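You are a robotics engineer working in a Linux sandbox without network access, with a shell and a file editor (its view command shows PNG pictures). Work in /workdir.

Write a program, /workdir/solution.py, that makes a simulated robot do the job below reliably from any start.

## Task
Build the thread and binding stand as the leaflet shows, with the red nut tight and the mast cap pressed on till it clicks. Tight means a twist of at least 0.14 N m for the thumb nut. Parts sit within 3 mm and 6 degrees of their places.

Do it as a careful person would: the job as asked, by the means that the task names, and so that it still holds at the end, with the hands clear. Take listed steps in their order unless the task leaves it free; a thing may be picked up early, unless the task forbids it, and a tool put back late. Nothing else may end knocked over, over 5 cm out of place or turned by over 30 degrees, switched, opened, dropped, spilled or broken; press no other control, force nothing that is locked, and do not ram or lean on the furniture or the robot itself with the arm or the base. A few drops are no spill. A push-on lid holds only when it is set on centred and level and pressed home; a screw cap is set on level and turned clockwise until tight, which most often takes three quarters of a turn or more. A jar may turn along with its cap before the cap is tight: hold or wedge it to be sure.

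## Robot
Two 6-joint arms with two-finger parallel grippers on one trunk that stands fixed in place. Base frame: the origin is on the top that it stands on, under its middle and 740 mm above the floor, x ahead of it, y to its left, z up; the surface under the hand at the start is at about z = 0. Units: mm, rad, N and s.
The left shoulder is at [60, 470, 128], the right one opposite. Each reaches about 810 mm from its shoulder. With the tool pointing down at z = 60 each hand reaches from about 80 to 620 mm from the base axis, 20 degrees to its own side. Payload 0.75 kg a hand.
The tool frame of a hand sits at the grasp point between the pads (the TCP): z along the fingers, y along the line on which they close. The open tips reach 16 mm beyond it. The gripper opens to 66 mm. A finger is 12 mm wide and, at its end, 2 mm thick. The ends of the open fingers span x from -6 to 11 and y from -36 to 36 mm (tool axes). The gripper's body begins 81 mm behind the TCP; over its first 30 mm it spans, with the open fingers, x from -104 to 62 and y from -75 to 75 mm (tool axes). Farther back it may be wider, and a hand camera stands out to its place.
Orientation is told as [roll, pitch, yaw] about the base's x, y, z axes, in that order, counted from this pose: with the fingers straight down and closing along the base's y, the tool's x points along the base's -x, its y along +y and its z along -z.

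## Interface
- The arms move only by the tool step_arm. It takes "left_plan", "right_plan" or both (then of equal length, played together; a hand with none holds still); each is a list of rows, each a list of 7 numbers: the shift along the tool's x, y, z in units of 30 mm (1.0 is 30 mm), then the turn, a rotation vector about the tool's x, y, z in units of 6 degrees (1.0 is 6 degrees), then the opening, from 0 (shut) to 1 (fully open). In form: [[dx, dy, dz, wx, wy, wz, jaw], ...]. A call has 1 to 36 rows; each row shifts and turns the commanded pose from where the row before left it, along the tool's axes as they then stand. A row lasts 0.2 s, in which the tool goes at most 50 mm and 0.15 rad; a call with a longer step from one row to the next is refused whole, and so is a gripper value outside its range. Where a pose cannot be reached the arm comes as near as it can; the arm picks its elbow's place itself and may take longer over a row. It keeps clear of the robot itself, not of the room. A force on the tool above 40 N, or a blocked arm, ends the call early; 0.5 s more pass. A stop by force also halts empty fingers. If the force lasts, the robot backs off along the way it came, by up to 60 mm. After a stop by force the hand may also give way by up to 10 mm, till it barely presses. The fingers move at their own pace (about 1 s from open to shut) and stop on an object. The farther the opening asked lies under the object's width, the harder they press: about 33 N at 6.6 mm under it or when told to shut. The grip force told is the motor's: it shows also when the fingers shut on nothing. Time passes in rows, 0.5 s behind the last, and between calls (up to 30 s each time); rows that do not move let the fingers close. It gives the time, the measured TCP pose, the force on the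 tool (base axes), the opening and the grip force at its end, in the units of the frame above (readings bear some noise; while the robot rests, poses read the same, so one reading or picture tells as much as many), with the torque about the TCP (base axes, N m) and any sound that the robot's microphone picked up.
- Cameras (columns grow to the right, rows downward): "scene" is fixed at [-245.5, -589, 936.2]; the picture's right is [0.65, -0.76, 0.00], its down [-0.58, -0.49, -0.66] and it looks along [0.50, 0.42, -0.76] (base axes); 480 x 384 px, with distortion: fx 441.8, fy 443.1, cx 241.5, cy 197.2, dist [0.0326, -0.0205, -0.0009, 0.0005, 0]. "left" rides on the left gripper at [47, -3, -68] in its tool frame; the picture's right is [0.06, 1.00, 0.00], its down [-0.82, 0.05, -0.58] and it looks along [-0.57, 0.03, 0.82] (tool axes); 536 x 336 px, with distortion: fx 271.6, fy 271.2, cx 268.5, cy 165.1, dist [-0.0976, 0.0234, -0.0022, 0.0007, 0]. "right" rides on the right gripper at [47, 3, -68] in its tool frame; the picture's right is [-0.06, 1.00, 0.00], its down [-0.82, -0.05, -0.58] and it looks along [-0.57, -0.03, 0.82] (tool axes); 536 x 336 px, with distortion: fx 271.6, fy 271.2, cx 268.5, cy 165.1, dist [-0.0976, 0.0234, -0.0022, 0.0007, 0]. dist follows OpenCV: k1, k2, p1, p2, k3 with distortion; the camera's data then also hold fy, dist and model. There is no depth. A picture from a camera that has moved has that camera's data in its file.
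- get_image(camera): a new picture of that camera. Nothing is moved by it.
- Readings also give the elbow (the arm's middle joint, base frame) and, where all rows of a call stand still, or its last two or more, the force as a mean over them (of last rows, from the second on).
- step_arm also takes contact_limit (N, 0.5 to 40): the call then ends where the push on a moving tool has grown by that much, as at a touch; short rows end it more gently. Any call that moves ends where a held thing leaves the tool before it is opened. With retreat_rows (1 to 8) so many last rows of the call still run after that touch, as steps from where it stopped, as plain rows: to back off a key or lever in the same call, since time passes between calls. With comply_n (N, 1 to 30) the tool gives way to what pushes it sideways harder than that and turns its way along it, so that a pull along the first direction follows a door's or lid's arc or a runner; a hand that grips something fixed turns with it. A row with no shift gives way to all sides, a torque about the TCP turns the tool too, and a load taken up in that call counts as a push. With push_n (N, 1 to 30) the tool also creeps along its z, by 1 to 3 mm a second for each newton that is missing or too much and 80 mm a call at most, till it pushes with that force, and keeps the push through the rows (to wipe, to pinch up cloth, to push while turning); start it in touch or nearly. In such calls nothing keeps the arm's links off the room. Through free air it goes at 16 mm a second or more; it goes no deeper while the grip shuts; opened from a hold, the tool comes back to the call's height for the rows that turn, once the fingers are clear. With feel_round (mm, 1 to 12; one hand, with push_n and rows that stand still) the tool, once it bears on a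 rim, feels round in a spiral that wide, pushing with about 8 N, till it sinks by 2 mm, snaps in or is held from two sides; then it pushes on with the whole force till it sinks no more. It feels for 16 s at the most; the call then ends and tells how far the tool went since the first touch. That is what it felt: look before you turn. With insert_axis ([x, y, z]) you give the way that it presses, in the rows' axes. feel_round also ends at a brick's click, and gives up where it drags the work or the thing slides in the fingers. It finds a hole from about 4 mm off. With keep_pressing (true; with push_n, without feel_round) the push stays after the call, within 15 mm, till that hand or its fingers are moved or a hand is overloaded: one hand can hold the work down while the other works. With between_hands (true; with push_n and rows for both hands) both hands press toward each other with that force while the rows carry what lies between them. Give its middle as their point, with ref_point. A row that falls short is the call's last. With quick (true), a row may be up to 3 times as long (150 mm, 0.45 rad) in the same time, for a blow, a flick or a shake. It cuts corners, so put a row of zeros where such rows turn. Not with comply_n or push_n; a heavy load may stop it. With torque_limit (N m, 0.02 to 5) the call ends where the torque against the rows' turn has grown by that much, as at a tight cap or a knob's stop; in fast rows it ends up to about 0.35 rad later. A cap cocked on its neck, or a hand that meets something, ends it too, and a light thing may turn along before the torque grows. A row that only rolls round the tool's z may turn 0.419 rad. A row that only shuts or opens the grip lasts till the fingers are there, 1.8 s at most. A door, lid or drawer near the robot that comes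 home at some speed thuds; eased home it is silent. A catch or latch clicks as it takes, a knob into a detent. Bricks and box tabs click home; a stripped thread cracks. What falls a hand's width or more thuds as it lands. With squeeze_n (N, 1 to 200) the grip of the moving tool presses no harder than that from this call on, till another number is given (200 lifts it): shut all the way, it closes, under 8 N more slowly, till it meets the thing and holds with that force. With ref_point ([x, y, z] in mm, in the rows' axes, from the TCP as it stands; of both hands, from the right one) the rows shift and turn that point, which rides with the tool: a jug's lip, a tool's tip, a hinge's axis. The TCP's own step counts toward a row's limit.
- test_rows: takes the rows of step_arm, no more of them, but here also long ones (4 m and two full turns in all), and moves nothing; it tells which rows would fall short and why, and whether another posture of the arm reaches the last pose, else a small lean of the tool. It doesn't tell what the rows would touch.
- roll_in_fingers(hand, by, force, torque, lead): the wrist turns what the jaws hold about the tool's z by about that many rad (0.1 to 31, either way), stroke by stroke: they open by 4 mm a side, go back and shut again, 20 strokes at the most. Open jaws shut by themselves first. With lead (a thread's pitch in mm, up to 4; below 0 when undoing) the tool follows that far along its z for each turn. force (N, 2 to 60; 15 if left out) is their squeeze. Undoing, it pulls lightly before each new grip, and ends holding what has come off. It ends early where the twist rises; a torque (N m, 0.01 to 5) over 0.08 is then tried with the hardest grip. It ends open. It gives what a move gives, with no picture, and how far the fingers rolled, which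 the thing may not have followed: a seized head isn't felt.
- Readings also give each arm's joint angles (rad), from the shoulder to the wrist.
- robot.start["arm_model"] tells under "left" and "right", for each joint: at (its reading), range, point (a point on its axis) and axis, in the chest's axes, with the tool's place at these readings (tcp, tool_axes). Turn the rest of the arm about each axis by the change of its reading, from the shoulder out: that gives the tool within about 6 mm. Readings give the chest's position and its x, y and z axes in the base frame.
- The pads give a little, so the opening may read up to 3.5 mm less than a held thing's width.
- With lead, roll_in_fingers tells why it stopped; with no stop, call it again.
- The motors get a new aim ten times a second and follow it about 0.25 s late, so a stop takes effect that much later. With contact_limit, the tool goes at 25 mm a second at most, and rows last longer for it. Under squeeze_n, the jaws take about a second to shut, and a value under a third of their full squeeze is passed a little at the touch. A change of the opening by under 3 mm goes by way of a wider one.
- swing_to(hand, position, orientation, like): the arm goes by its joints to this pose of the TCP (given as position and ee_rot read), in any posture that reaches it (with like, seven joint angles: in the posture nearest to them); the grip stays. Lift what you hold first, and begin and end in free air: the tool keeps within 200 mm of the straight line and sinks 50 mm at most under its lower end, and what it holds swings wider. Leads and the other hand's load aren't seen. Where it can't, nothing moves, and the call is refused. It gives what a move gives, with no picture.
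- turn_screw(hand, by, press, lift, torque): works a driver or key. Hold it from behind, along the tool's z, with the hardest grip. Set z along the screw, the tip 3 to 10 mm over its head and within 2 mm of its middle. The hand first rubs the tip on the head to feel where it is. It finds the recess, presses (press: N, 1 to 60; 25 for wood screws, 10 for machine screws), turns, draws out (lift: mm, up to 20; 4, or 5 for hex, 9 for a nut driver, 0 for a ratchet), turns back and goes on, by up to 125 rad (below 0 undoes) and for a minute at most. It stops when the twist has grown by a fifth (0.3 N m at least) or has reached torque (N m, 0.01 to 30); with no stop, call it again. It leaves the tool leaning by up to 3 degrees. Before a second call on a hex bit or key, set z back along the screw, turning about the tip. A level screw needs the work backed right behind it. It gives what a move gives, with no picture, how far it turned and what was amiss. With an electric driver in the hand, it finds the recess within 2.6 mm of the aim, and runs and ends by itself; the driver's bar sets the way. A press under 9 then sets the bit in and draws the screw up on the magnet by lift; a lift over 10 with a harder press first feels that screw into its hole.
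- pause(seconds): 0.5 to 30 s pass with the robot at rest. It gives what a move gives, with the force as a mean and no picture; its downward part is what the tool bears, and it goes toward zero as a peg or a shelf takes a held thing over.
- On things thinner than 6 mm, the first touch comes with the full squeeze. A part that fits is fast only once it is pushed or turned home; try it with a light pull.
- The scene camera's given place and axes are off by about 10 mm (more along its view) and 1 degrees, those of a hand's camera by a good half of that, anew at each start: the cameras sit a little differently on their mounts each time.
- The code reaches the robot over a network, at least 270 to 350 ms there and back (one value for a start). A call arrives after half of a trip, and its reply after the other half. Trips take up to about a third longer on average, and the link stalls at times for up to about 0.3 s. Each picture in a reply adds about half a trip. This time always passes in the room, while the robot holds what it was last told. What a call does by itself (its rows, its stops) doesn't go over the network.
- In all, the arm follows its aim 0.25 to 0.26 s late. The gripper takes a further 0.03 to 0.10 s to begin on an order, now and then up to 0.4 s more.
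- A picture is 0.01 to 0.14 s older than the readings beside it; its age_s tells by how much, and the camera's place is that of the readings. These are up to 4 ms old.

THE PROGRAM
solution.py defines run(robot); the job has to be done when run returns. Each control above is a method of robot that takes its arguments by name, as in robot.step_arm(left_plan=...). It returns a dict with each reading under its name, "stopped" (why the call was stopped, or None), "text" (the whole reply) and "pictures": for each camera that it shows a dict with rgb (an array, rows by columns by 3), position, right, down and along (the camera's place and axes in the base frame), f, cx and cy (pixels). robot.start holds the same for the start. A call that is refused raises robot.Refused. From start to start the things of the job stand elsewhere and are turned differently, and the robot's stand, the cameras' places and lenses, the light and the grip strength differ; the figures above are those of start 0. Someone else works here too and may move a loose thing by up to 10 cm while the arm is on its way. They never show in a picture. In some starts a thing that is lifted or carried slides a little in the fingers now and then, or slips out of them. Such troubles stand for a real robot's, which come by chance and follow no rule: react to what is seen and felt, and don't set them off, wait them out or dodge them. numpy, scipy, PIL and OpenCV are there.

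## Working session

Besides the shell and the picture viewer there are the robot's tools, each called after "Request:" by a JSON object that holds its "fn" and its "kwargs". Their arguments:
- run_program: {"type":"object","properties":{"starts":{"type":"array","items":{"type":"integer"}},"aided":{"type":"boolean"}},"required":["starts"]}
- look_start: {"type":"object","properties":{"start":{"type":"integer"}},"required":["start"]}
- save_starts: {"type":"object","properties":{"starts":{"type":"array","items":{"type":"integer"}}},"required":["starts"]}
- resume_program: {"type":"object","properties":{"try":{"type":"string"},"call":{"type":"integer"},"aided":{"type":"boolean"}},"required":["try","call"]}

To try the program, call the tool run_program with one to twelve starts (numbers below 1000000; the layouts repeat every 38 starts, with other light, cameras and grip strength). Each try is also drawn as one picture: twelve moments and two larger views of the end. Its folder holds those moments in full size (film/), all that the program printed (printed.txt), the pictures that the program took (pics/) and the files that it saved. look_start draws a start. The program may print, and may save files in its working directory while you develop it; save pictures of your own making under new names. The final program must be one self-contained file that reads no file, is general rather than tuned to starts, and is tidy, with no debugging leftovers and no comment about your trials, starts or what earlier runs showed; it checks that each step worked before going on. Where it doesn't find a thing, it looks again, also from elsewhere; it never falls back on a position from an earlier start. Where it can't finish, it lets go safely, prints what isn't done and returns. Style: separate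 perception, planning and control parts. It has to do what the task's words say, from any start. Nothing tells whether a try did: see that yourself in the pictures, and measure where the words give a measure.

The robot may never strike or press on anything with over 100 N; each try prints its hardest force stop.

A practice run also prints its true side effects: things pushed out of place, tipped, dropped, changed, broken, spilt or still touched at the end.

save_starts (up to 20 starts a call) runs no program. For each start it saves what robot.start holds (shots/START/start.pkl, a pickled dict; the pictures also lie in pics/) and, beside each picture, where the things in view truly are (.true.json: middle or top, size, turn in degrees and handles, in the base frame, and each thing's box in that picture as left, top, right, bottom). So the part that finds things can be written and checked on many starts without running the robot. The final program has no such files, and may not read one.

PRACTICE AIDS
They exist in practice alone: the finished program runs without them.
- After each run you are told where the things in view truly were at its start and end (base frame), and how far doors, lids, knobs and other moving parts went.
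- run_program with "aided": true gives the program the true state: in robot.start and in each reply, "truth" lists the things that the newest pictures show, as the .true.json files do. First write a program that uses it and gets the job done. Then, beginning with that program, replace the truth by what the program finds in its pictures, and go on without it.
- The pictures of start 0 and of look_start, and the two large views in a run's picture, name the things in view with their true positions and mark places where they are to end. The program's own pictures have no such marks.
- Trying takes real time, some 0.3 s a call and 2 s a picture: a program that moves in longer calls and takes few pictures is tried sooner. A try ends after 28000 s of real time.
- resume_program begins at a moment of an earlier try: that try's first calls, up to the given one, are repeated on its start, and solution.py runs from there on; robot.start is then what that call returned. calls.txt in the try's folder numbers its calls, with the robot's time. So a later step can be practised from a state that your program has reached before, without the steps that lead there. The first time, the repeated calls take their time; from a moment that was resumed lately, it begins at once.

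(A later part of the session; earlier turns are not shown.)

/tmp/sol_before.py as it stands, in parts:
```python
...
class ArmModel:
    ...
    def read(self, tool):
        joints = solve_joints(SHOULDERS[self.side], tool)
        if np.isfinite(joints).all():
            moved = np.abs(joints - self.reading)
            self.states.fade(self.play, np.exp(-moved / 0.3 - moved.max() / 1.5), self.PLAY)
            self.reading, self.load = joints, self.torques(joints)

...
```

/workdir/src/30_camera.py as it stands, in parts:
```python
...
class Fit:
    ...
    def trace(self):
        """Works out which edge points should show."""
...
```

View /workdir/runs/028_start69/film.png

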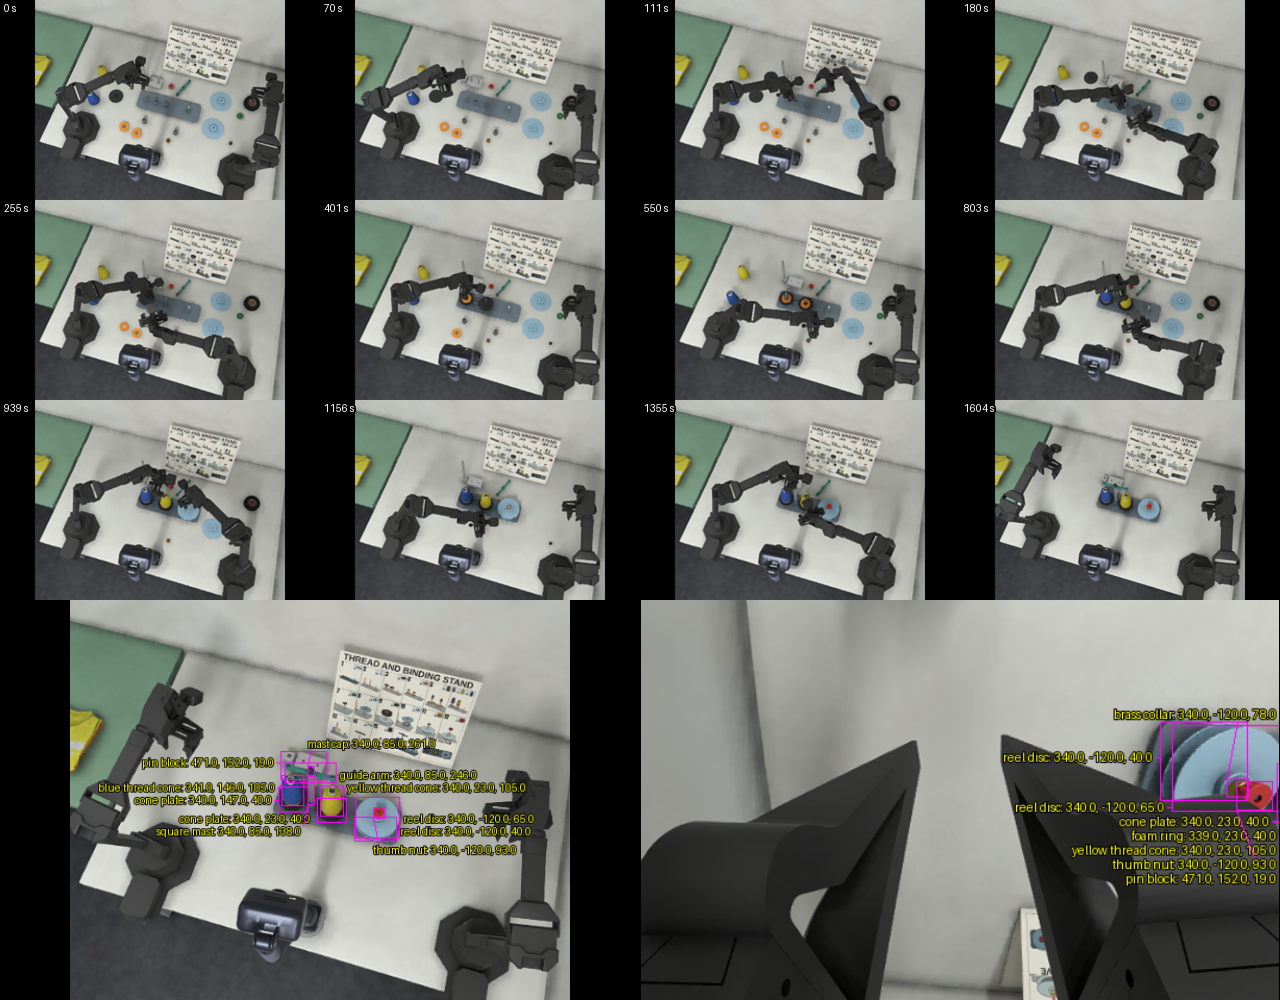

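View /workdir/runs/028_start70/film.png

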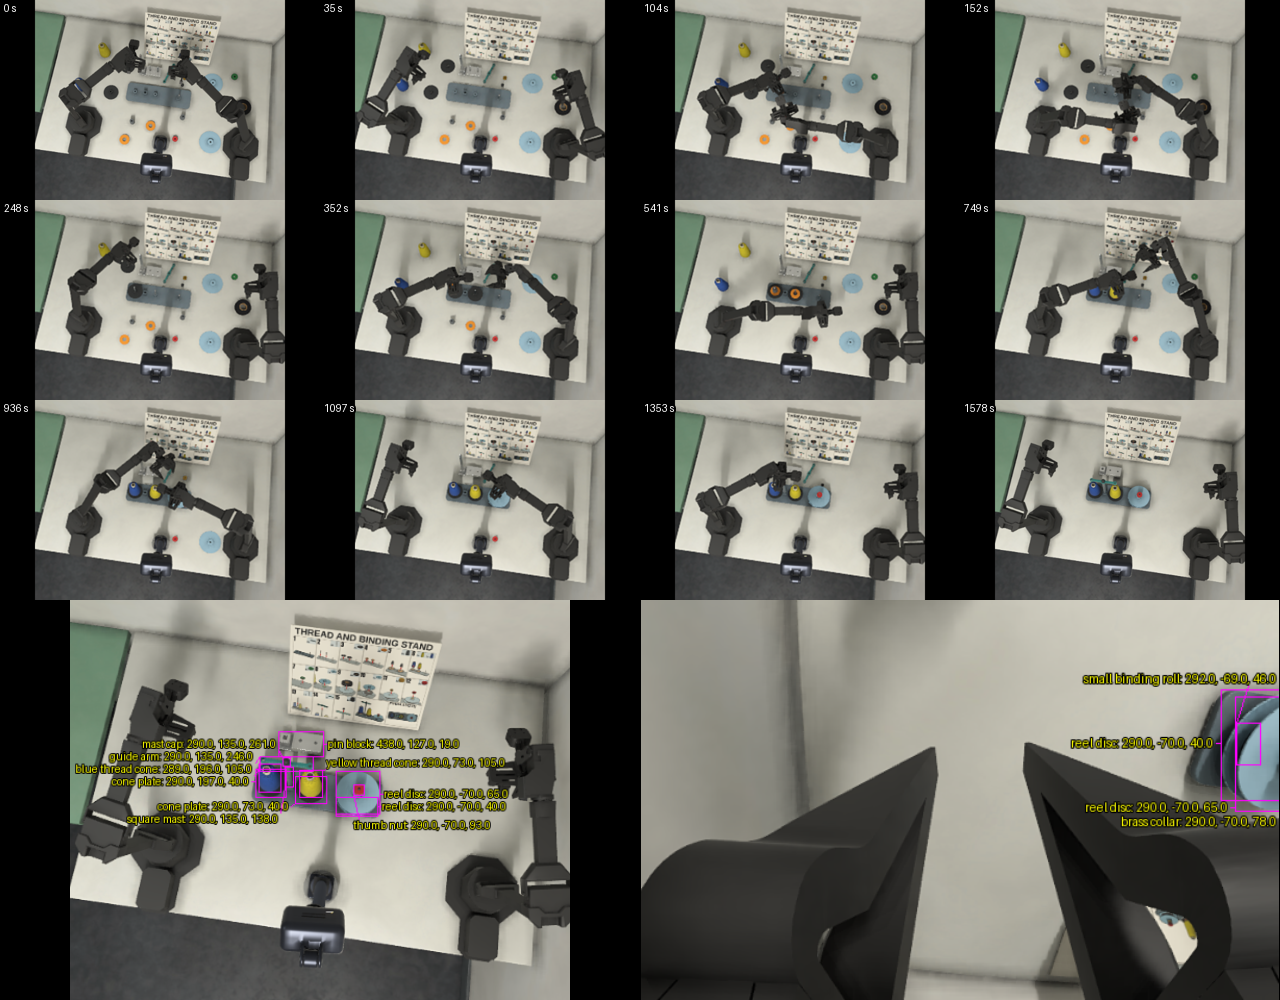

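```bash
cd /workdir && cat > /tmp/t.py <<'EOF'
import re,numpy as np
T={50:((1,.9),(-2,-.1)),51:((-1,-1.1),(0,-.1)),52:((0,-1.1),(-1,-.1)),53:((0,1.9),(0,.9)),54:((-1,.9),(-1,-.1)),55:((-1,1.9),(-1,.9)),56:((1,-.1),(2,-.1)),57:((0,-.1),(-2,1.9)),58:((0,-.1),(2,-.1)),59:((-1,-1.1),(1,.9)),60:((-1,-1.1),(2,.9)),61:((0,-.1),(-2,-.1))}
np.set_printoptions(precision=1,suppress=True)
A=[]
for s,tt in T.items():
    txt=open(f'/workdir/runs/027_start{s}/trace.txt').read()
    for k,t in zip(('blue','yellow'),tt):
        m=re.findall(r'centred \[(.*?)\] \[(.*?)\](?:(?!centred|=====).)*?placed %s cone (\d) True \[(.*?)\] \[(.*?)\]'%k,txt,re.S)
        sec=txt.split('===== %d '%(8+(k=='yellow')))[1].split('=====')[0]
        c=re.findall(r'centred \[(.*?)\] \[(.*?)\]',sec)[-1]; p=re.findall(r'placed \w+ cone (\d) True \[(.*?)\] \[(.*?)\]',sec)[-1]
        f=lambda x:np.array(x.split(),float)
        mid=f(p[1])[:2]+f(p[2])/57*60
        print(s,k[:4],'true',np.array(t),'est foot',f(p[1]),'tilt',f(p[2]),'mid',mid,'| held',f(c[0]),f(c[1]))
        A.append([*t,*f(p[1])[:2],*mid,*f(c[0])[:2],*(f(c[0])[:2]+f(c[1])/57*60)])
A=np.array(A); t=A[:,:2].ravel()
for i,n in enumerate(('foot','mid','held foot','held mid')):
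    e=A[:,2+2*i:4+2*i].ravel(); print(n,'rms err',np.sqrt(np.mean((e-t)**2)).round(2),'slope true/est',(e@t/(e@e)).round(2),'rms',np.sqrt(np.mean(e**2)).round(2))
print('true rms',np.sqrt(np.mean(t**2)))
EOF
python /tmp/t.py; grep -h "placed roll" runs/027_*/trace.txt | cut -c1-80
```

```text
50 blue true [1.  0.9] est foot [ 1.5  0.8 45.3] tilt [0.  0.1] mid [1.5 1. ] | held [ 0.8  0.8 45.9] [-0.2 -0. ]
50 yell true [-2.  -0.1] est foot [-1.  -0.6 45.4] tilt [-0.7  0.5] mid [-1.7 -0.1] | held [-0.2 -1.  46. ] [-0.1  0.1]
51 blue true [-1.  -1.1] est foot [-0.9 -0.9 45.5] tilt [0.1 0.3] mid [-0.8 -0.6] | held [-0.1  0.2 47.3] [-0.1  0.1]
51 yell true [ 0.  -0.1] est foot [ 0.   0.2 44.8] tilt [-0.   0.1] mid [-0.   0.3] | held [ 0.6 -0.7 48.2] [-0.2  0. ]
52 blue true [ 0.  -1.1] est foot [ 0.3 -0.8 45.9] tilt [0.1 0.1] mid [ 0.4 -0.7] | held [ 0.3 -0.2 46. ] [-0.1  0. ]
52 yell true [-1.  -0.1] est foot [-0.3  0.1 45.1] tilt [ 0.3 -0.3] mid [-0.  -0.2] | held [-0.2 -0.1 45.9] [ 0.1 -0.1]
53 blue true [0.  1.9] est foot [ 0.5  1.4 45.7] tilt [-0.1  0.1] mid [0.4 1.4] | held [ 0.7  0.6 46.7] [-0.1 -0.1]
53 yell true [0.  0.9] est foot [ 0.9 -0.1 45.1] tilt [ 0.5 -0.3] mid [ 1.4 -0.4] | held [-0.   0.2 46.5] [-0.4  0.1]
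54 blue true [-1.   0.9] est foot [-1.3  0.2 45.9] tilt [0.5 0.3] mid [-0.8  0.5] | held [-0.2  0.1 46.9] [ 0.1 -0.1]
54 yell true [-1.  -0.1] est foot [-0.5 -0.3 45.4] tilt [-0.5 -0. ] mid [-1.  -0.4] | held [-0.7 -0.4 47.8] [-0.1  0.1]
55 blue true [-1.   1.9] est foot [-0.7  1.7 45.5] tilt [-0.1 -0.1] mid [-0.9  1.6] | held [ 0.5 -0.4 47.8] [-0.1  0.1]
55 yell true [-1.   0.9] est foot [-0.6  1.5 45.3] tilt [ 0.2 -0.2] mid [-0.4  1.3] | held [ 0.5  0.7 47.4] [ 0.1 -0. ]
56 blue true [ 1.  -0.1] est foot [ 1.2 -0.5 45.7] tilt [0.1 0.1] mid [ 1.4 -0.3] | held [ 0.4 -0.2 47.8] [-0.5  0.3]
56 yell true [ 2.  -0.1] est foot [ 0.7  0.1 45.4] tilt [0.9 0.1] mid [1.6 0.2] | held [ 0.8 -0.2 45.9] [0. 0.]
57 blue true [ 0.  -0.1] est foot [-0.4  0.2 45.6] tilt [ 0.2 -0.1] mid [-0.2  0.1] | held [-0.   0.1 45.7] [ 0.2 -0.2]
57 yell true [-2.   1.9] est foot [-0.5  0.  45.4] tilt [-0.6  0.5] mid [-1.1  0.5] | held [-0.2 -0.3 47.8] [-0.1  0.5]
58 blue true [ 0.  -0.1] est foot [-0.1 -0.2 45.6] tilt [ 0.  -0.1] mid [-0.1 -0.2] | held [ 0.4  0.1 46. ] [-0.1 -0. ]
58 yell true [ 2.  -0.1] est foot [ 1.7 -0.5 45.3] tilt [0.3 0.2] mid [ 2.  -0.4] | held [ 0.5 -1.1 46.9] [ 0. -0.]
59 blue true [-1.  -1.1] est foot [-0.9 -0.6 46.2] tilt [ 0.1 -0. ] mid [-0.9 -0.6] | held [-0.5 -0.4 46.5] [-0.1 -0. ]
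59 yell true [1.  0.9] est foot [ 0.5  0.9 45.4] tilt [ 0.4 -0.2] mid [1.  0.6] | held [ 0.2  0.1 50.3] [-0.   0.1]
60 blue true [-1.  -1.1] est foot [-0.9 -1.2 45.8] tilt [0.1 0.1] mid [-0.8 -1.1] | held [-0.5 -1.  46.2] [0.2 0.1]
60 yell true [2.  0.9] est foot [ 1.3  0.8 45.4] tilt [0.  0.2] mid [1.3 1.1] | held [ 0.6 -0.6 46.5] [-0.1  0.1]
61 blue true [ 0.  -0.1] est foot [-0.4 -0.1 46.1] tilt [-0.   0.1] mid [-0.4  0. ] | held [-0.1 -0.2 46.6] [0.1 0.3]
61 yell true [-2.  -0.1] est foot [-0.8 -0.4 45.4] tilt [-0.7  0.3] mid [-1.6 -0.1] | held [ 0.3 -1.1 47.1] [-0.2  0.3]
foot rms err 0.6 slope true/est 1.11 rms 0.81
mid rms err 0.49 slope true/est 1.05 rms 0.91
held foot rms err 1.01 slope true/est 0.75 rms 0.52
held mid rms err 0.97 slope true/est 0.97 rms 0.48
true rms 1.0766460266339475
531 placed roll 1 True [-0.38 -0.31 35.92] [-0.03  0.01]
519 placed roll 1 True [ 0.09 -0.02 35.55] [-0.    0.21]
573 placed roll 1 True [ 0.21 -0.12 34.88] [0.13 0.06]
625 placed roll 1 True [-0.52  0.08 35.44] [-0.08  0.14]
563 placed roll 1 True [-0.29  0.05 35.95] [0.01 0.11]
543 placed roll 1 True [ 0.7  -0.42 35.02] [0.34 0.08]
597 placed roll 1 True [-0.06  0.01 35.02] [0.04 0.06]
532 placed roll 1 True [-0.24 -0.18 35.37] [0.05 0.1 ]
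587 placed roll 1 True [-0.57 -0.46 35.84] [-0.06 -0.1 ]
523 placed roll 1 True [-0.69  0.41 34.95] [-0.04  0.38]
560 placed roll 1 True [ 0.29 -0.04 35.7 ] [0.02 0.3 ]
572 placed roll 1 True [ 0.19 -0.06 35.59] [0.26 0.08]
```

```bash
cd /workdir; ls; wc -l solution.py src/*.py; cmp solution.py dev/final_028.py && echo same; cat mkfinal.sh; cat mk.sh; nproc; df -h . | tail -1
```

```text
__pycache__
a1.txt
base.py
cam0.py
dev
exp
mk.sh
mkfinal.sh
mont.py
pics
runs
shots
solution.py
src
start0
t.py
t2.py
tab.py
tr.sh
v
  2739 solution.py
   176 src/10_basics.py
   291 src/20_shapes.py
   254 src/30_camera.py
   167 src/35_world.py
   470 src/38_scene.py
   228 src/39_fallen.py
   112 src/50_space.py
   170 src/55_grips.py
    45 src/58_views.py
   241 src/70_control.py
    61 src/80_survey.py
   380 src/85_skills.py
   164 src/90_job.py
  5498 total
same
#!/bin/bash
# builds the final solution.py: the sources without their development lines
cd /workdir; cat src/[0-9]*.py | grep -v -E '^\s*note\(|picture\.fits\.append|self\.(options|guesses) = (options|guesses)$' | sed -e 's/self.other_arm, self.fits = camera, opening, other_arm, \[\]/self.other_arm = camera, opening, other_arm/' > solution.py
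python -m py_compile solution.py && python -m pyflakes solution.py 2>/dev/null; grep -n -E 'note\(|\.fits|self\.guesses' solution.py; wc -l solution.py
#!/bin/bash
# mk.sh experiment until [run checkpoint]: builds solution.py for development
cd /workdir; cat src/[0-9]*.py dev/wrap.py exp/tools.py exp/$1.py > solution.py
echo "UNTIL=$2" >> solution.py
if [ -n "$3" ]; then echo "RESUME=('$3','$4')" >> solution.py; grep "CHECKPOINT $4 " runs/$3/trace.txt; else echo "RESUME=None" >> solution.py; fi
python -m py_compile solution.py
2
/dev/vda        252G  5.4G   76G   7% /
```

```bash
cd /workdir; cat src/90_job.py
```

```text
# ======================================================================================
# The job
# ======================================================================================

SKILLS = {"blue cone": Centring, "yellow cone": Centring, "nut": Screwing, "cap": Capping}


class Job:
    ATTEMPTS = 8
    SEARCH_GRID = [np.array([x, y, 0.0]) for x in (110, 330, 550) for y in range(-600, 601, 240)]

    def __init__(self, robot):
        self.world = World(robot.start)
        self.hands = {side: Hand(robot, self.world, side) for side in SHOULDERS}

    def look_round(self, spot, sides):
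        """Pictures of a spot on the table from so many sides, which the hands take in turn where they can."""
        points = np.array([(x, y, 15) for x in (-50, 0, 50) for y in (-50, 0, 50)]) + spot * (1, 1, 0)
        hands, pictures = sorted(self.hands.values(), key=lambda hand: norm(SHOULDERS[hand.side] - spot)), []
        for _ in range(sides):
            sights = [(spot - picture.eye) * (1, 1, 0) / norm((spot - picture.eye)[:2]) for picture in pictures]
            for hand in hands:
                rest(self.hands[OTHER[hand.side]])
                hand.jaw = 0.0 if hand.held else 1.0
                if hand.go_to_one_of(vantages(self.world, hand.side, points, (), avoid=sights, **TOP_VIEW)):
                    pictures.append(hand.picture())
                    self.world.absorb(pictures[-1])
                    break
            hands.reverse()
        return pictures

    def search_near(self, kind, spot):
        """Looks round a spot, then round whatever there may be the missing thing, till it is found or ruled out."""
        for _ in range(3):
            pictures = self.look_round(spot, 3)
            if kind == "rack":
                self.world.find_rack(pictures)
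            elif kind in POLES:
                self.world.find_in_rack(kind, pictures)
            if not self.world.misses(kind) or kind in ("base", "rack") or len(pictures) < 2:
                return
            find = (PoleSearch if kind in POLES else ColourSearch)(self.world, pictures, kind, spot).best()
            note('stray', kind, spot, find and (find.sure, to_world(find.pose, SHAPES[kind].centre), find.pose[:3, 2]))
            if not find:
                return
            watched, spot = spot, to_world(find.pose, SHAPES[kind].centre)
            if find.sure and norm((spot - watched)[:2]) < 70:
                return self.world.add_fallen(kind, find.pose)

    def search(self, kind):
        """Looks for a missing thing where it was last seen or glimpsed, then all over the table."""
        world = self.world
        leads = [world.last_seen[kind]] if kind in world.last_seen else []
        leads += [thing.position for thing in world.all(kind) if thing.is_glimpse]
        centre = leads[0] if leads else np.array([300.0, 0, 0])
        for spot in leads + sorted(self.SEARCH_GRID, key=lambda spot: norm(spot - centre)):
            if world.misses(kind):
                self.search_near(kind, spot)
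        if world.misses(kind) and not world.loose(kind):
            raise Lost(f"no {kind} is found")

    def plan(self, seat):
        """A carry for the seat's part, and the spot on the table where it ends if one hand cannot do it."""
        world, kind, target = self.world, seat.step.kind, seat.at(seat.step.seat)
        things = world.all(kind, "seat") or world.loose(kind)
        for _ in range(25):
            carries = [plan_carry(world, thing, thing.pose, target, seat.drop) for thing in things]
            carry, spot = max(filter(None, carries), key=lambda option: option.merit, default=None), None
            if not carry and kind not in POLES:
                relays = (plan_relay(world, thing, target, seat.drop) for thing in things)
                carry, spot = next(filter(None, relays), (None, None))
            if not carry:
                break
            note('carry', carry.side, carry.merit, carry.thing.position, carry.grip[2, 3], tilt_of(carry.grip @ pose(rotation=TOOL_DOWN)) * 57, spot is not None and spot[:2, 3])
            rest(self.hands[OTHER[carry.side]])
            if body_allows(self.hands[carry.side], carry.thing, carry.grip):
                return carry, spot
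        raise Setback(f"the {kind} is out of reach")

    def fetch(self, seat):
        """Takes a part for the seat, by way of the table if need be; returns the hand that holds it."""
        for _ in range(3):
            self.search(seat.step.kind)
            carry, spot = self.plan(seat)
            hand = self.hands[carry.side]
            take(hand, carry.thing, carry.grip)
            if spot is None:
                return hand
            set_on_table(hand, spot)
        raise Setback(f"the {seat.step.kind} cannot be brought to the stand")

    def mount(self, step):
        self.search("base")
        if not self.world.all("base", "stand"):
            self.world.detail_base()
        if step.kind in POLES:
            self.search("rack")
        seat = Seat(self.world, step)
        hand = next((hand for hand in self.hands.values() if hand.held), None) or self.fetch(seat)
        watcher = self.hands[OTHER[hand.side]]
        rest(watcher)
        SKILLS.get(step.kind, Fitting)(hand, watcher, seat).carry_out()

    def put_aside(self, hand):
        rest(self.hands[OTHER[hand.side]])
        for spot in free_spots(self.world, hand.held):
            with suppress(NoWay):
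                return set_on_table(hand, spot)

    def draw_off(self, hand, step):
        """Lifts the held part clear of its seat."""
        seat = Seat(self.world, step)
        offset = seat.offset(hand.held)
        if norm(offset[:2]) < 15 and offset[2] < step.gates[0] + 10:
            hand.slide(holding_pose(hand, seat.at(step.gates[0] + OVERHEAD)), 6, free=False)

    def recover(self, step):
        """Frees the hands after a setback; a part is put down to be taken anew, only a pole stays in the hand."""
        for pin in self.world.all("pin", "table"):      # it may be easier to take by its other end
            self.world.forget(pin)
            self.world.add_fallen("pin", pin.pose @ turned_over("pin"))
        for hand in self.hands.values():
            if hand.held:
                hand.play(hand.still(4))
                hand.check_hold()
                if self.world.all("base", "stand"):
                    self.draw_off(hand, step)
                if hand.held.kind not in POLES:
                    self.put_aside(hand)

    def carry_out(self, step):
        """Mounts a step's part, trying again after setbacks; raises the last one if that does not help."""
        for _ in range(self.ATTEMPTS):
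            try:
                return self.mount(step)
            except Setback as setback:
                trouble = setback
                note('SETBACK', setback)
            with suppress(Setback):
                self.recover(step)
        raise trouble

    def clear_hands(self):
        for hand in self.hands.values():
            with suppress(Setback):
                if hand.held:
                    self.put_aside(hand)
            with suppress(Setback):
                rest(hand)


def run(robot):
    job, to_do = Job(robot), list(STEPS)
    try:
        survey(job.world, list(job.hands.values()))
        while to_do:
            job.carry_out(to_do[0])
            del to_do[0]
        print("The stand is built, with the nut tight and the cap clicked on.")
    except Exception as trouble:        # whatever stopped the job, the hands must let go and clear it
        print(f"Stopped because {trouble}. Not mounted: {', '.join(step.kind for step in to_do)}.")
    job.clear_hands()
```

```bash
cd /workdir; cat src/85_skills.py
```

```text
# ======================================================================================
# Control 3: taking, carrying and letting go
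# ======================================================================================

def holding_pose(hand, frame):
    """The tool pose that gives the held part this pose, with the least spin."""
    thing = hand.held
    spin = yaw_of(inverse(frame) @ thing.pose)
    if thing.kind in SYMMETRY:
        spin -= wrap(spin, 2 * np.pi / SYMMETRY[thing.kind])
    return frame @ pose(rotation=about(2, spin)) @ inverse(thing.local)


def sinking_drag(hand):
    """The upthrust that the joints' friction feigns, read after a free descent."""
    return np.clip(hand.upthrust, 2, 9)


def sink(hand, depths, upthrust):
    """Goes on down to each depth in turn; False as soon as the hand meets that much upthrust."""
    start = hand.goal
    for depth in depths:
        hand.slide(shifted(start, -depth * UP), 6, free=False, onward=True)
        if hand.upthrust > upthrust:
            return False
    return True


def body_allows(hand, thing, grip):
    """Whether the robot, which keeps well off its own body, lets the hand take a part by this grip."""
    if min(norm(thing.position - frame[:3, 3]) for _, frame in hand.world.fixtures) > 260:
        return True
    rest(hand)
    tool = thing.pose @ grip
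    nudged = [shifted(tool, (x, y, -3)) for x in (-4, 4) for y in (-4, 4)]
    if hand.may_reach([shifted(backed(tool, HOVER), 70 * UP), backed(tool, HOVER), *nudged], jaw_opening(thing.kind)):
        return True
    hand.world.bumps[hand.side].append(solve_joints(hand.model.shoulder, tool))
    return False


def settle(hand, tool, leeway):
    """Slides onto a pose, and again from a little way back if the joints stuck and left the hand off it."""
    for attempt in range(4):
        if (np.abs(to_local(tool, hand.pose[:3, 3])) < np.add(leeway, 0.3 * max(attempt - 1, 0))).all():
            break
        if attempt:
            hand.slide(backed(tool, 16), 8)
        hand.slide(tool, 5)


def take(hand, thing, grip):
    """Grips a part where the camera confirms it, and lifts it free."""
    world, lift = hand.world, lift_of(thing)
    hand.jaw = jaw_opening(thing.kind) / FULL_OPENING
    hand.travel(backed(thing.pose @ grip, HOVER))
    seen = hand.look(thing, thing.parent)
    if thing in seen or thing.parent in seen:
        if not np.isfinite(taking_merit(working_room(world, hand.side, thing), thing, (thing.pose @ grip)[None], 0)[0]):
            raise Setback(f"there is no room to take the {thing.kind} that way")
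        hand.slide(backed(thing.pose @ grip, 20))
        hand.look(thing)
    if thing not in world.things or (thing not in seen and thing.parent not in seen):
        world.forget(thing.parent if thing.place == "rack" else thing)
        raise Setback(f"the {thing.kind} is not where it was")
    settle(hand, thing.pose @ grip, (1.5, 2.0, 5.0) if thing.kind in POLES and thing.parent else (2.0, 3.0, 1.8))
    hand.set_jaws(0)
    world.grasp(thing, hand.model, grip)
    hand.held = thing
    hand.check_hold()
    if lift:
        hand.slide(shifted(hand.pose, lift * UP), 8, free=False)
        hand.check_hold()
    hand.look()


def bring_over(hand, target, drop):
    """Carries the held part to `drop` above a target pose; returns the tool pose at the target."""
    thing = hand.held
    merit, tool = best_setting(working_room(hand.world, hand.side, thing, slim=True),
                               thing.kind, inverse(thing.local), target, drop, 0)
    if not np.isfinite(merit):
        raise NoWay(f"the {thing.kind} cannot be set down there as it is held")
    hand.travel(shifted(tool, drop * UP))
    hand.check_hold()
    hand.look()
    return tool


def let_go(hand, kind):
    """Opens the fingers and draws the hand back."""
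    hand.held = None
    hand.set_jaws(leaving_opening(kind))
    hand.slide(backed(hand.pose, HOVER), 10, free=False)


def set_on_table(hand, spot):
    thing = hand.held
    bring_over(hand, spot, OVERHEAD)
    hand.slide(holding_pose(hand, shifted(spot, 4 * UP)), 5)
    sink(hand, np.arange(3, 14, 1.6), sinking_drag(hand) + 3)
    thing.hang(None, pose(thing.position * (1, 1, 0), about(2, yaw_of(thing.pose))), resting(thing.kind, 2))
    thing.place = "table"
    let_go(hand, thing.kind)
    hand.look(thing)


# ======================================================================================
# Control 4: fitting a part onto the stand
# ======================================================================================

class Seat:
    """The upright axis that a step's part goes onto: that of a socket, the stud, or the pole that stands there."""

    def __init__(self, world, step):
        self.step, self.base = step, world.all("base", "stand")[0]
        self.stack = [thing for thing in world.things if thing.parent is self.base
                      and thing.place == "stand" and abs(thing.local[1, 3] - step.y) < 10]
        self.pole = next((thing for thing in self.stack if thing.kind in POLES), None)
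        self.axis = self.pole or next(thing for thing in self.stack if thing.kind in dict(FITTINGS))

    def at(self, height):
        return self.axis.pose @ pose((0, 0, height - BASE_TOP))

    def offset(self, thing):
        """Where a part's underside is: off the axis (x, y) and its height."""
        return to_local(self.at(0), thing.position)

    def carries(self, thing):
        """Whether a part is past the first gate."""
        offset = self.offset(thing)
        return norm(offset[:2]) < 15 and offset[2] < self.step.gates[0] - 2

    @property
    def drop(self):
        return self.step.gates[0] - self.step.seat + OVERHEAD


class Fitting:
    """One hand threads its part onto a seat while the other hand's camera watches from the side."""

    PLAY, SIDES = 0.3, 1            # how far off the axis the part may come to lie; views that its check needs

    def __init__(self, hand, watcher, seat):
        self.hand, self.watcher, self.seat, self.step = hand, watcher, seat, seat.step
        self.world, self.thing = hand.world, hand.held
        self.sights, self.stations, self.drag = [], [], 5.0
        self.home, self.expected, self.fast = self.step.seat, self.step.seat, True

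    @property
    def height(self):
        return self.seat.offset(self.thing)[2]

    def watch_from_new_side(self):
        """Moves the watcher to where it sees the seat from a direction not used lately."""
        heights = np.linspace(max(self.step.seat + 5, self.step.gates[0] - 60), self.step.gates[0] + 20, 6)
        points = to_world(self.seat.at(0), heights[:, None] * UP)
        subjects = [self.thing, self.seat.base, *self.seat.stack]
        self.watcher.jaw = 1.0
        if self.watcher.go_to_one_of(vantages(self.world, self.watcher.side, points, subjects,
                                              avoid=self.sights[-2:], keep_off=self.stations, **SIDE_VIEW)):
            sight = (points[0] - self.watcher.model.camera.position) * (1, 1, 0)
            self.sights.append(sight / norm(sight))
        return self.observe()

    def observe(self):
        self.world.disturb(self.seat.base, self.seat.pole)
        return self.watcher.look(self.seat.axis)

    def measure_afresh(self):
        """Doubts what the pictures have told so far, and looks from two more sides."""
        self.seat.base.shake(self.seat.at(0), [1.5, 1.5, 0, 0, 0, 0.003])
        self.seat.axis.shake(self.seat.at(BASE_TOP),
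                             [0.2, 0.2, 0, 0, 0, 0] + bool(self.seat.pole) * np.array([0, 0, 0, 0.008, 0.008, 0]))
        self.thing.shake(self.hand.pose @ pose(PAD), [1, 1, 1, 0.01, 0.02, 0.01])
        for _ in range(2):
            self.watch_from_new_side()

    def pose_at(self, height, offset=(0, 0)):
        return holding_pose(self.hand, self.seat.at(height) @ pose((*offset, 0)))

    def line_up(self):
        """Holds the part over the seat and measures both from two sides."""
        tool = self.hand.pose
        if not self.seat.carries(self.thing):
            tool = bring_over(self.hand, self.seat.at(self.step.seat), self.seat.drop)
            self.hand.slide(self.pose_at(self.step.gates[0] + 14), 6)
        self.stations = [tool, backed(tool, HOVER)]
        seen = set()
        for views in range(1, 5):
            seen.update(self.watch_from_new_side())
            note('lined', self.seat.offset(self.thing) - (0, 0, self.step.gates[0]), (inverse(self.seat.at(0)) @ self.thing.pose)[:2, 2] * 57, len(seen.intersection(self.seat.stack)))
            if views > 1 and seen.intersection(self.seat.stack):
                return
        if self.step is STEPS[0]:
            self.world.forget(self.seat.base)
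        raise Setback("the stand is not where it was")

    def hover_at(self, height, offset, run_up, free):
        """Comes down to a height with a run-up, again if the joints stuck and left the part off its aim."""
        for attempt in range(3 if free else 1):
            if attempt or self.height < height + run_up - 4:
                self.hand.slide(self.pose_at(height + run_up, offset), 7, free=False)
            self.hand.slide(self.pose_at(height, offset), 4, free)
            self.drag = sinking_drag(self.hand) if free else self.drag
            miss = self.seat.offset(self.thing) - (*offset, height)
            if norm(miss[:2]) < self.step.slack + 0.2 * attempt and abs(miss[2]) < 2:
                break

    def lower(self, end):
        """Lowers the part, in short steps wherever it may catch, till something bears it or it is past the end."""
        top, first = self.height, self.step.gates[0]
        if top > first - 3:
            if not sink(self.hand, top - first + np.arange(0.5, 6, 1.6), self.drag + 3):
                return
        top = height = self.height
        depths = []
        while height > end:
            height -= np.clip(min(abs(height - mark) for mark in (*self.step.gates[1:], self.step.seat)
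                                  if mark < height + 9) - 1, 2.5, 14)
            depths.append(top - height)
        sink(self.hand, depths, self.drag + 4.5)

    def is_down(self):
        """Whether the part may be let go. The roll falls the last bit, since a finger is in its bore."""
        return self.height < self.step.seat + (7.5 if self.step.kind == "roll" else 2.5)

    def thread(self):
        """Pecks lightly wherever the part catches, till it is down on its seat. One that keeps jamming
        where there is nothing to catch on is left to find its own way down."""
        step = self.step
        beliefs = {gate: HoleBelief(step.slack) for gate in step.gates}
        catch, jams = step.gates[0], 0
        for attempt in range(30):
            outside = catch == step.gates[0]
            self.hover_at(catch + 2.5, beliefs[catch].best() if catch in beliefs else (0, 0), 12 if outside else 6, outside)
            self.lower(step.seat + 6 if step.kind == "roll" else step.seat - 7)
            self.hand.check_hold()
            self.observe()
            note('down', step.kind, self.seat.offset(self.thing), (inverse(self.seat.at(0)) @ self.thing.pose)[:2, 2] * 57, self.hand.upthrust)
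            catch = next((gate for gate in step.gates if abs(self.height - gate) < 3), min(self.height, step.gates[0]))
            jams += catch not in beliefs
            if self.is_down() or jams > 5:
                return
            if catch in beliefs:
                beliefs[catch].missed_at(self.seat.offset(self.thing)[:2])
            if attempt % 6 == 3:
                self.hand.slide(self.pose_at(catch + (14 if catch == step.gates[0] else 6)), 7, free=False)
                self.measure_afresh()
                beliefs = {gate: HoleBelief(step.slack) for gate in step.gates}
        raise Setback(f"the {step.kind} does not slip on")

    def fasten(self):
        """Most parts hold by their weight."""

    def leave(self):
        """Lets go, and takes the part to lie on its seat."""
        kind, seat = self.step.kind, self.seat
        spin = yaw_of(inverse(seat.base.pose) @ self.thing.pose)
        spin = wrap(spin, 2 * np.pi / SYMMETRY[kind]) if kind in SYMMETRY else 0.0
        local = pose(to_local(seat.base.pose, seat.at(self.expected)[:3, 3]), about(2, spin))
        self.world.forget(self.thing)
        self.thing = self.world.add(kind, seat.base, local,
                                    [self.PLAY, self.PLAY, 0.2 if kind in POLES else 1.0, 0.012, 0.012, 0.03], "seat")
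        let_go(self.hand, kind)

    def check(self):
        """Raises a setback unless the watcher sees the part in its place."""
        thing, self.stations = self.thing, []
        seen = int(bool(self.sights) and thing in self.observe())
        for _ in range(3):
            if not (seen and self.is_home()):
                thing.shake(thing.pose, [0.3, 0.3, 2.0, 0.02, 0.02, 0.03])
            if seen < self.SIDES or not self.is_home():
                seen += thing in self.watch_from_new_side()
        note('placed', thing.kind, seen, self.fast, self.seat.offset(thing), thing.local[:2, 2] * 57)
        if not seen:
            self.world.forget(thing)
            raise Setback(f"the {thing.kind} is not on the stand")
        if not (self.fast and self.is_home()):
            raise Setback(f"the {thing.kind} is not home")
        thing.place = "stand"

    def is_home(self):
        miss = self.seat.offset(self.thing) - self.home * UP
        return norm(miss[:2]) < 2.0 and norm(miss) < 2.8 and tilt_of(self.thing.pose) < math.radians(5)

    def carry_out(self):
        self.hand.sounds = ""
        try:
            self.line_up()
            if not self.is_down():
                self.thread()
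            self.fasten()
        except Dropped:
            if norm(self.seat.offset(self.thing)[:2]) > 15:
                raise
        self.leave()
        self.check()


class Centring(Fitting):
    """Sets a cone, which has play round its holder, down once more and right in the middle."""

    PLAY, SIDES = 1.5, 2

    def fasten(self):
        self.hover_at(self.step.seat + 2, (0, 0), 14, True)
        note('centred', self.seat.offset(self.thing), (inverse(self.seat.at(0)) @ self.thing.pose)[:2, 2] * 57)


class Screwing(Fitting):
    """Turns the nut down its thread, stroke by stroke, till the wrist feels it tight."""

    LEAD, TRAVEL, TORQUE, SWING = 1.25, 7.2, 0.25, 2.6

    def __init__(self, hand, watcher, seat):
        super().__init__(hand, watcher, seat)
        self.home, self.fast = self.step.seat - self.TRAVEL, False

    def regrip(self):
        """Winds the open fingers back, and shuts them on the nut where it now is."""
        hand = self.hand
        hand.twist(-self.SWING)
        tool = self.seat.at(self.expected + 4 + PAD[2]) @ pose(rotation=TOOL_DOWN)
        settle(hand, tool @ pose(rotation=about(2, yaw_of(inverse(tool) @ hand.pose))), (1.5, 1.5, 2.5))
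        hand.set_jaws(0)

    def stroke(self):
        """Turns forward, slowly where the nut may be about to bear; False if the torque stops it."""
        hand = self.hand
        brisk = min(hand.posture[5] + (self.expected - self.home - 1.3) * 2 * np.pi / self.LEAD, self.SWING)
        free = brisk < hand.posture[5] + 0.4 or hand.twist(brisk, torque_limit=self.TORQUE)
        return free and (brisk == self.SWING or hand.twist(self.SWING, 0.08, torque_limit=self.TORQUE))

    def proves_tight(self):
        """Leans on the nut in small steps till the wrist reads the full torque at rest, twice running."""
        readings = [0.0]
        while len(readings) < 9 and min(readings[-2:]) < self.TORQUE:
            self.hand.twist(self.hand.posture[5] + (0.04 if readings[-1] < self.TORQUE else 0.005))
            readings.append(self.hand.torque)
        note('proof', readings)
        return min(readings[-2:]) >= self.TORQUE

    def fasten(self):
        hand = self.hand
        rest(self.watcher)
        self.sights, self.expected = [], self.height
        for _ in range(14):
            hand.check_hold()
            start = hand.model.joints[5]
            free = self.stroke()
            self.fast = not free and self.proves_tight()
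            self.expected = max(self.home, self.expected - (hand.model.joints[5] - start) * self.LEAD / (2 * np.pi))
            note('stroke', start, hand.model.joints[5], self.expected, to_local(self.seat.at(0), hand.pose[:3, 3]), hand.model.opening)
            hand.set_jaws(leaving_opening("nut"))
            if not free:
                hand.resync()
            if self.fast:
                break
            self.regrip()


class Capping(Fitting):
    """Presses the cap straight down, harder and harder, till it clicks."""

    def __init__(self, hand, watcher, seat):
        super().__init__(hand, watcher, seat)
        self.fast = False

    def fasten(self):
        for force in range(6, 40, 3):
            self.fast = any(sound in self.hand.sounds for sound in ("snap", "click"))
            note('press', force - 3, self.fast, self.hand.reply[self.hand.side + '_ft_force'], self.seat.offset(self.thing))
            if self.fast or self.hand.upthrust > 33:
                break
            self.hand.press(force)
        self.hand.press(0)
```

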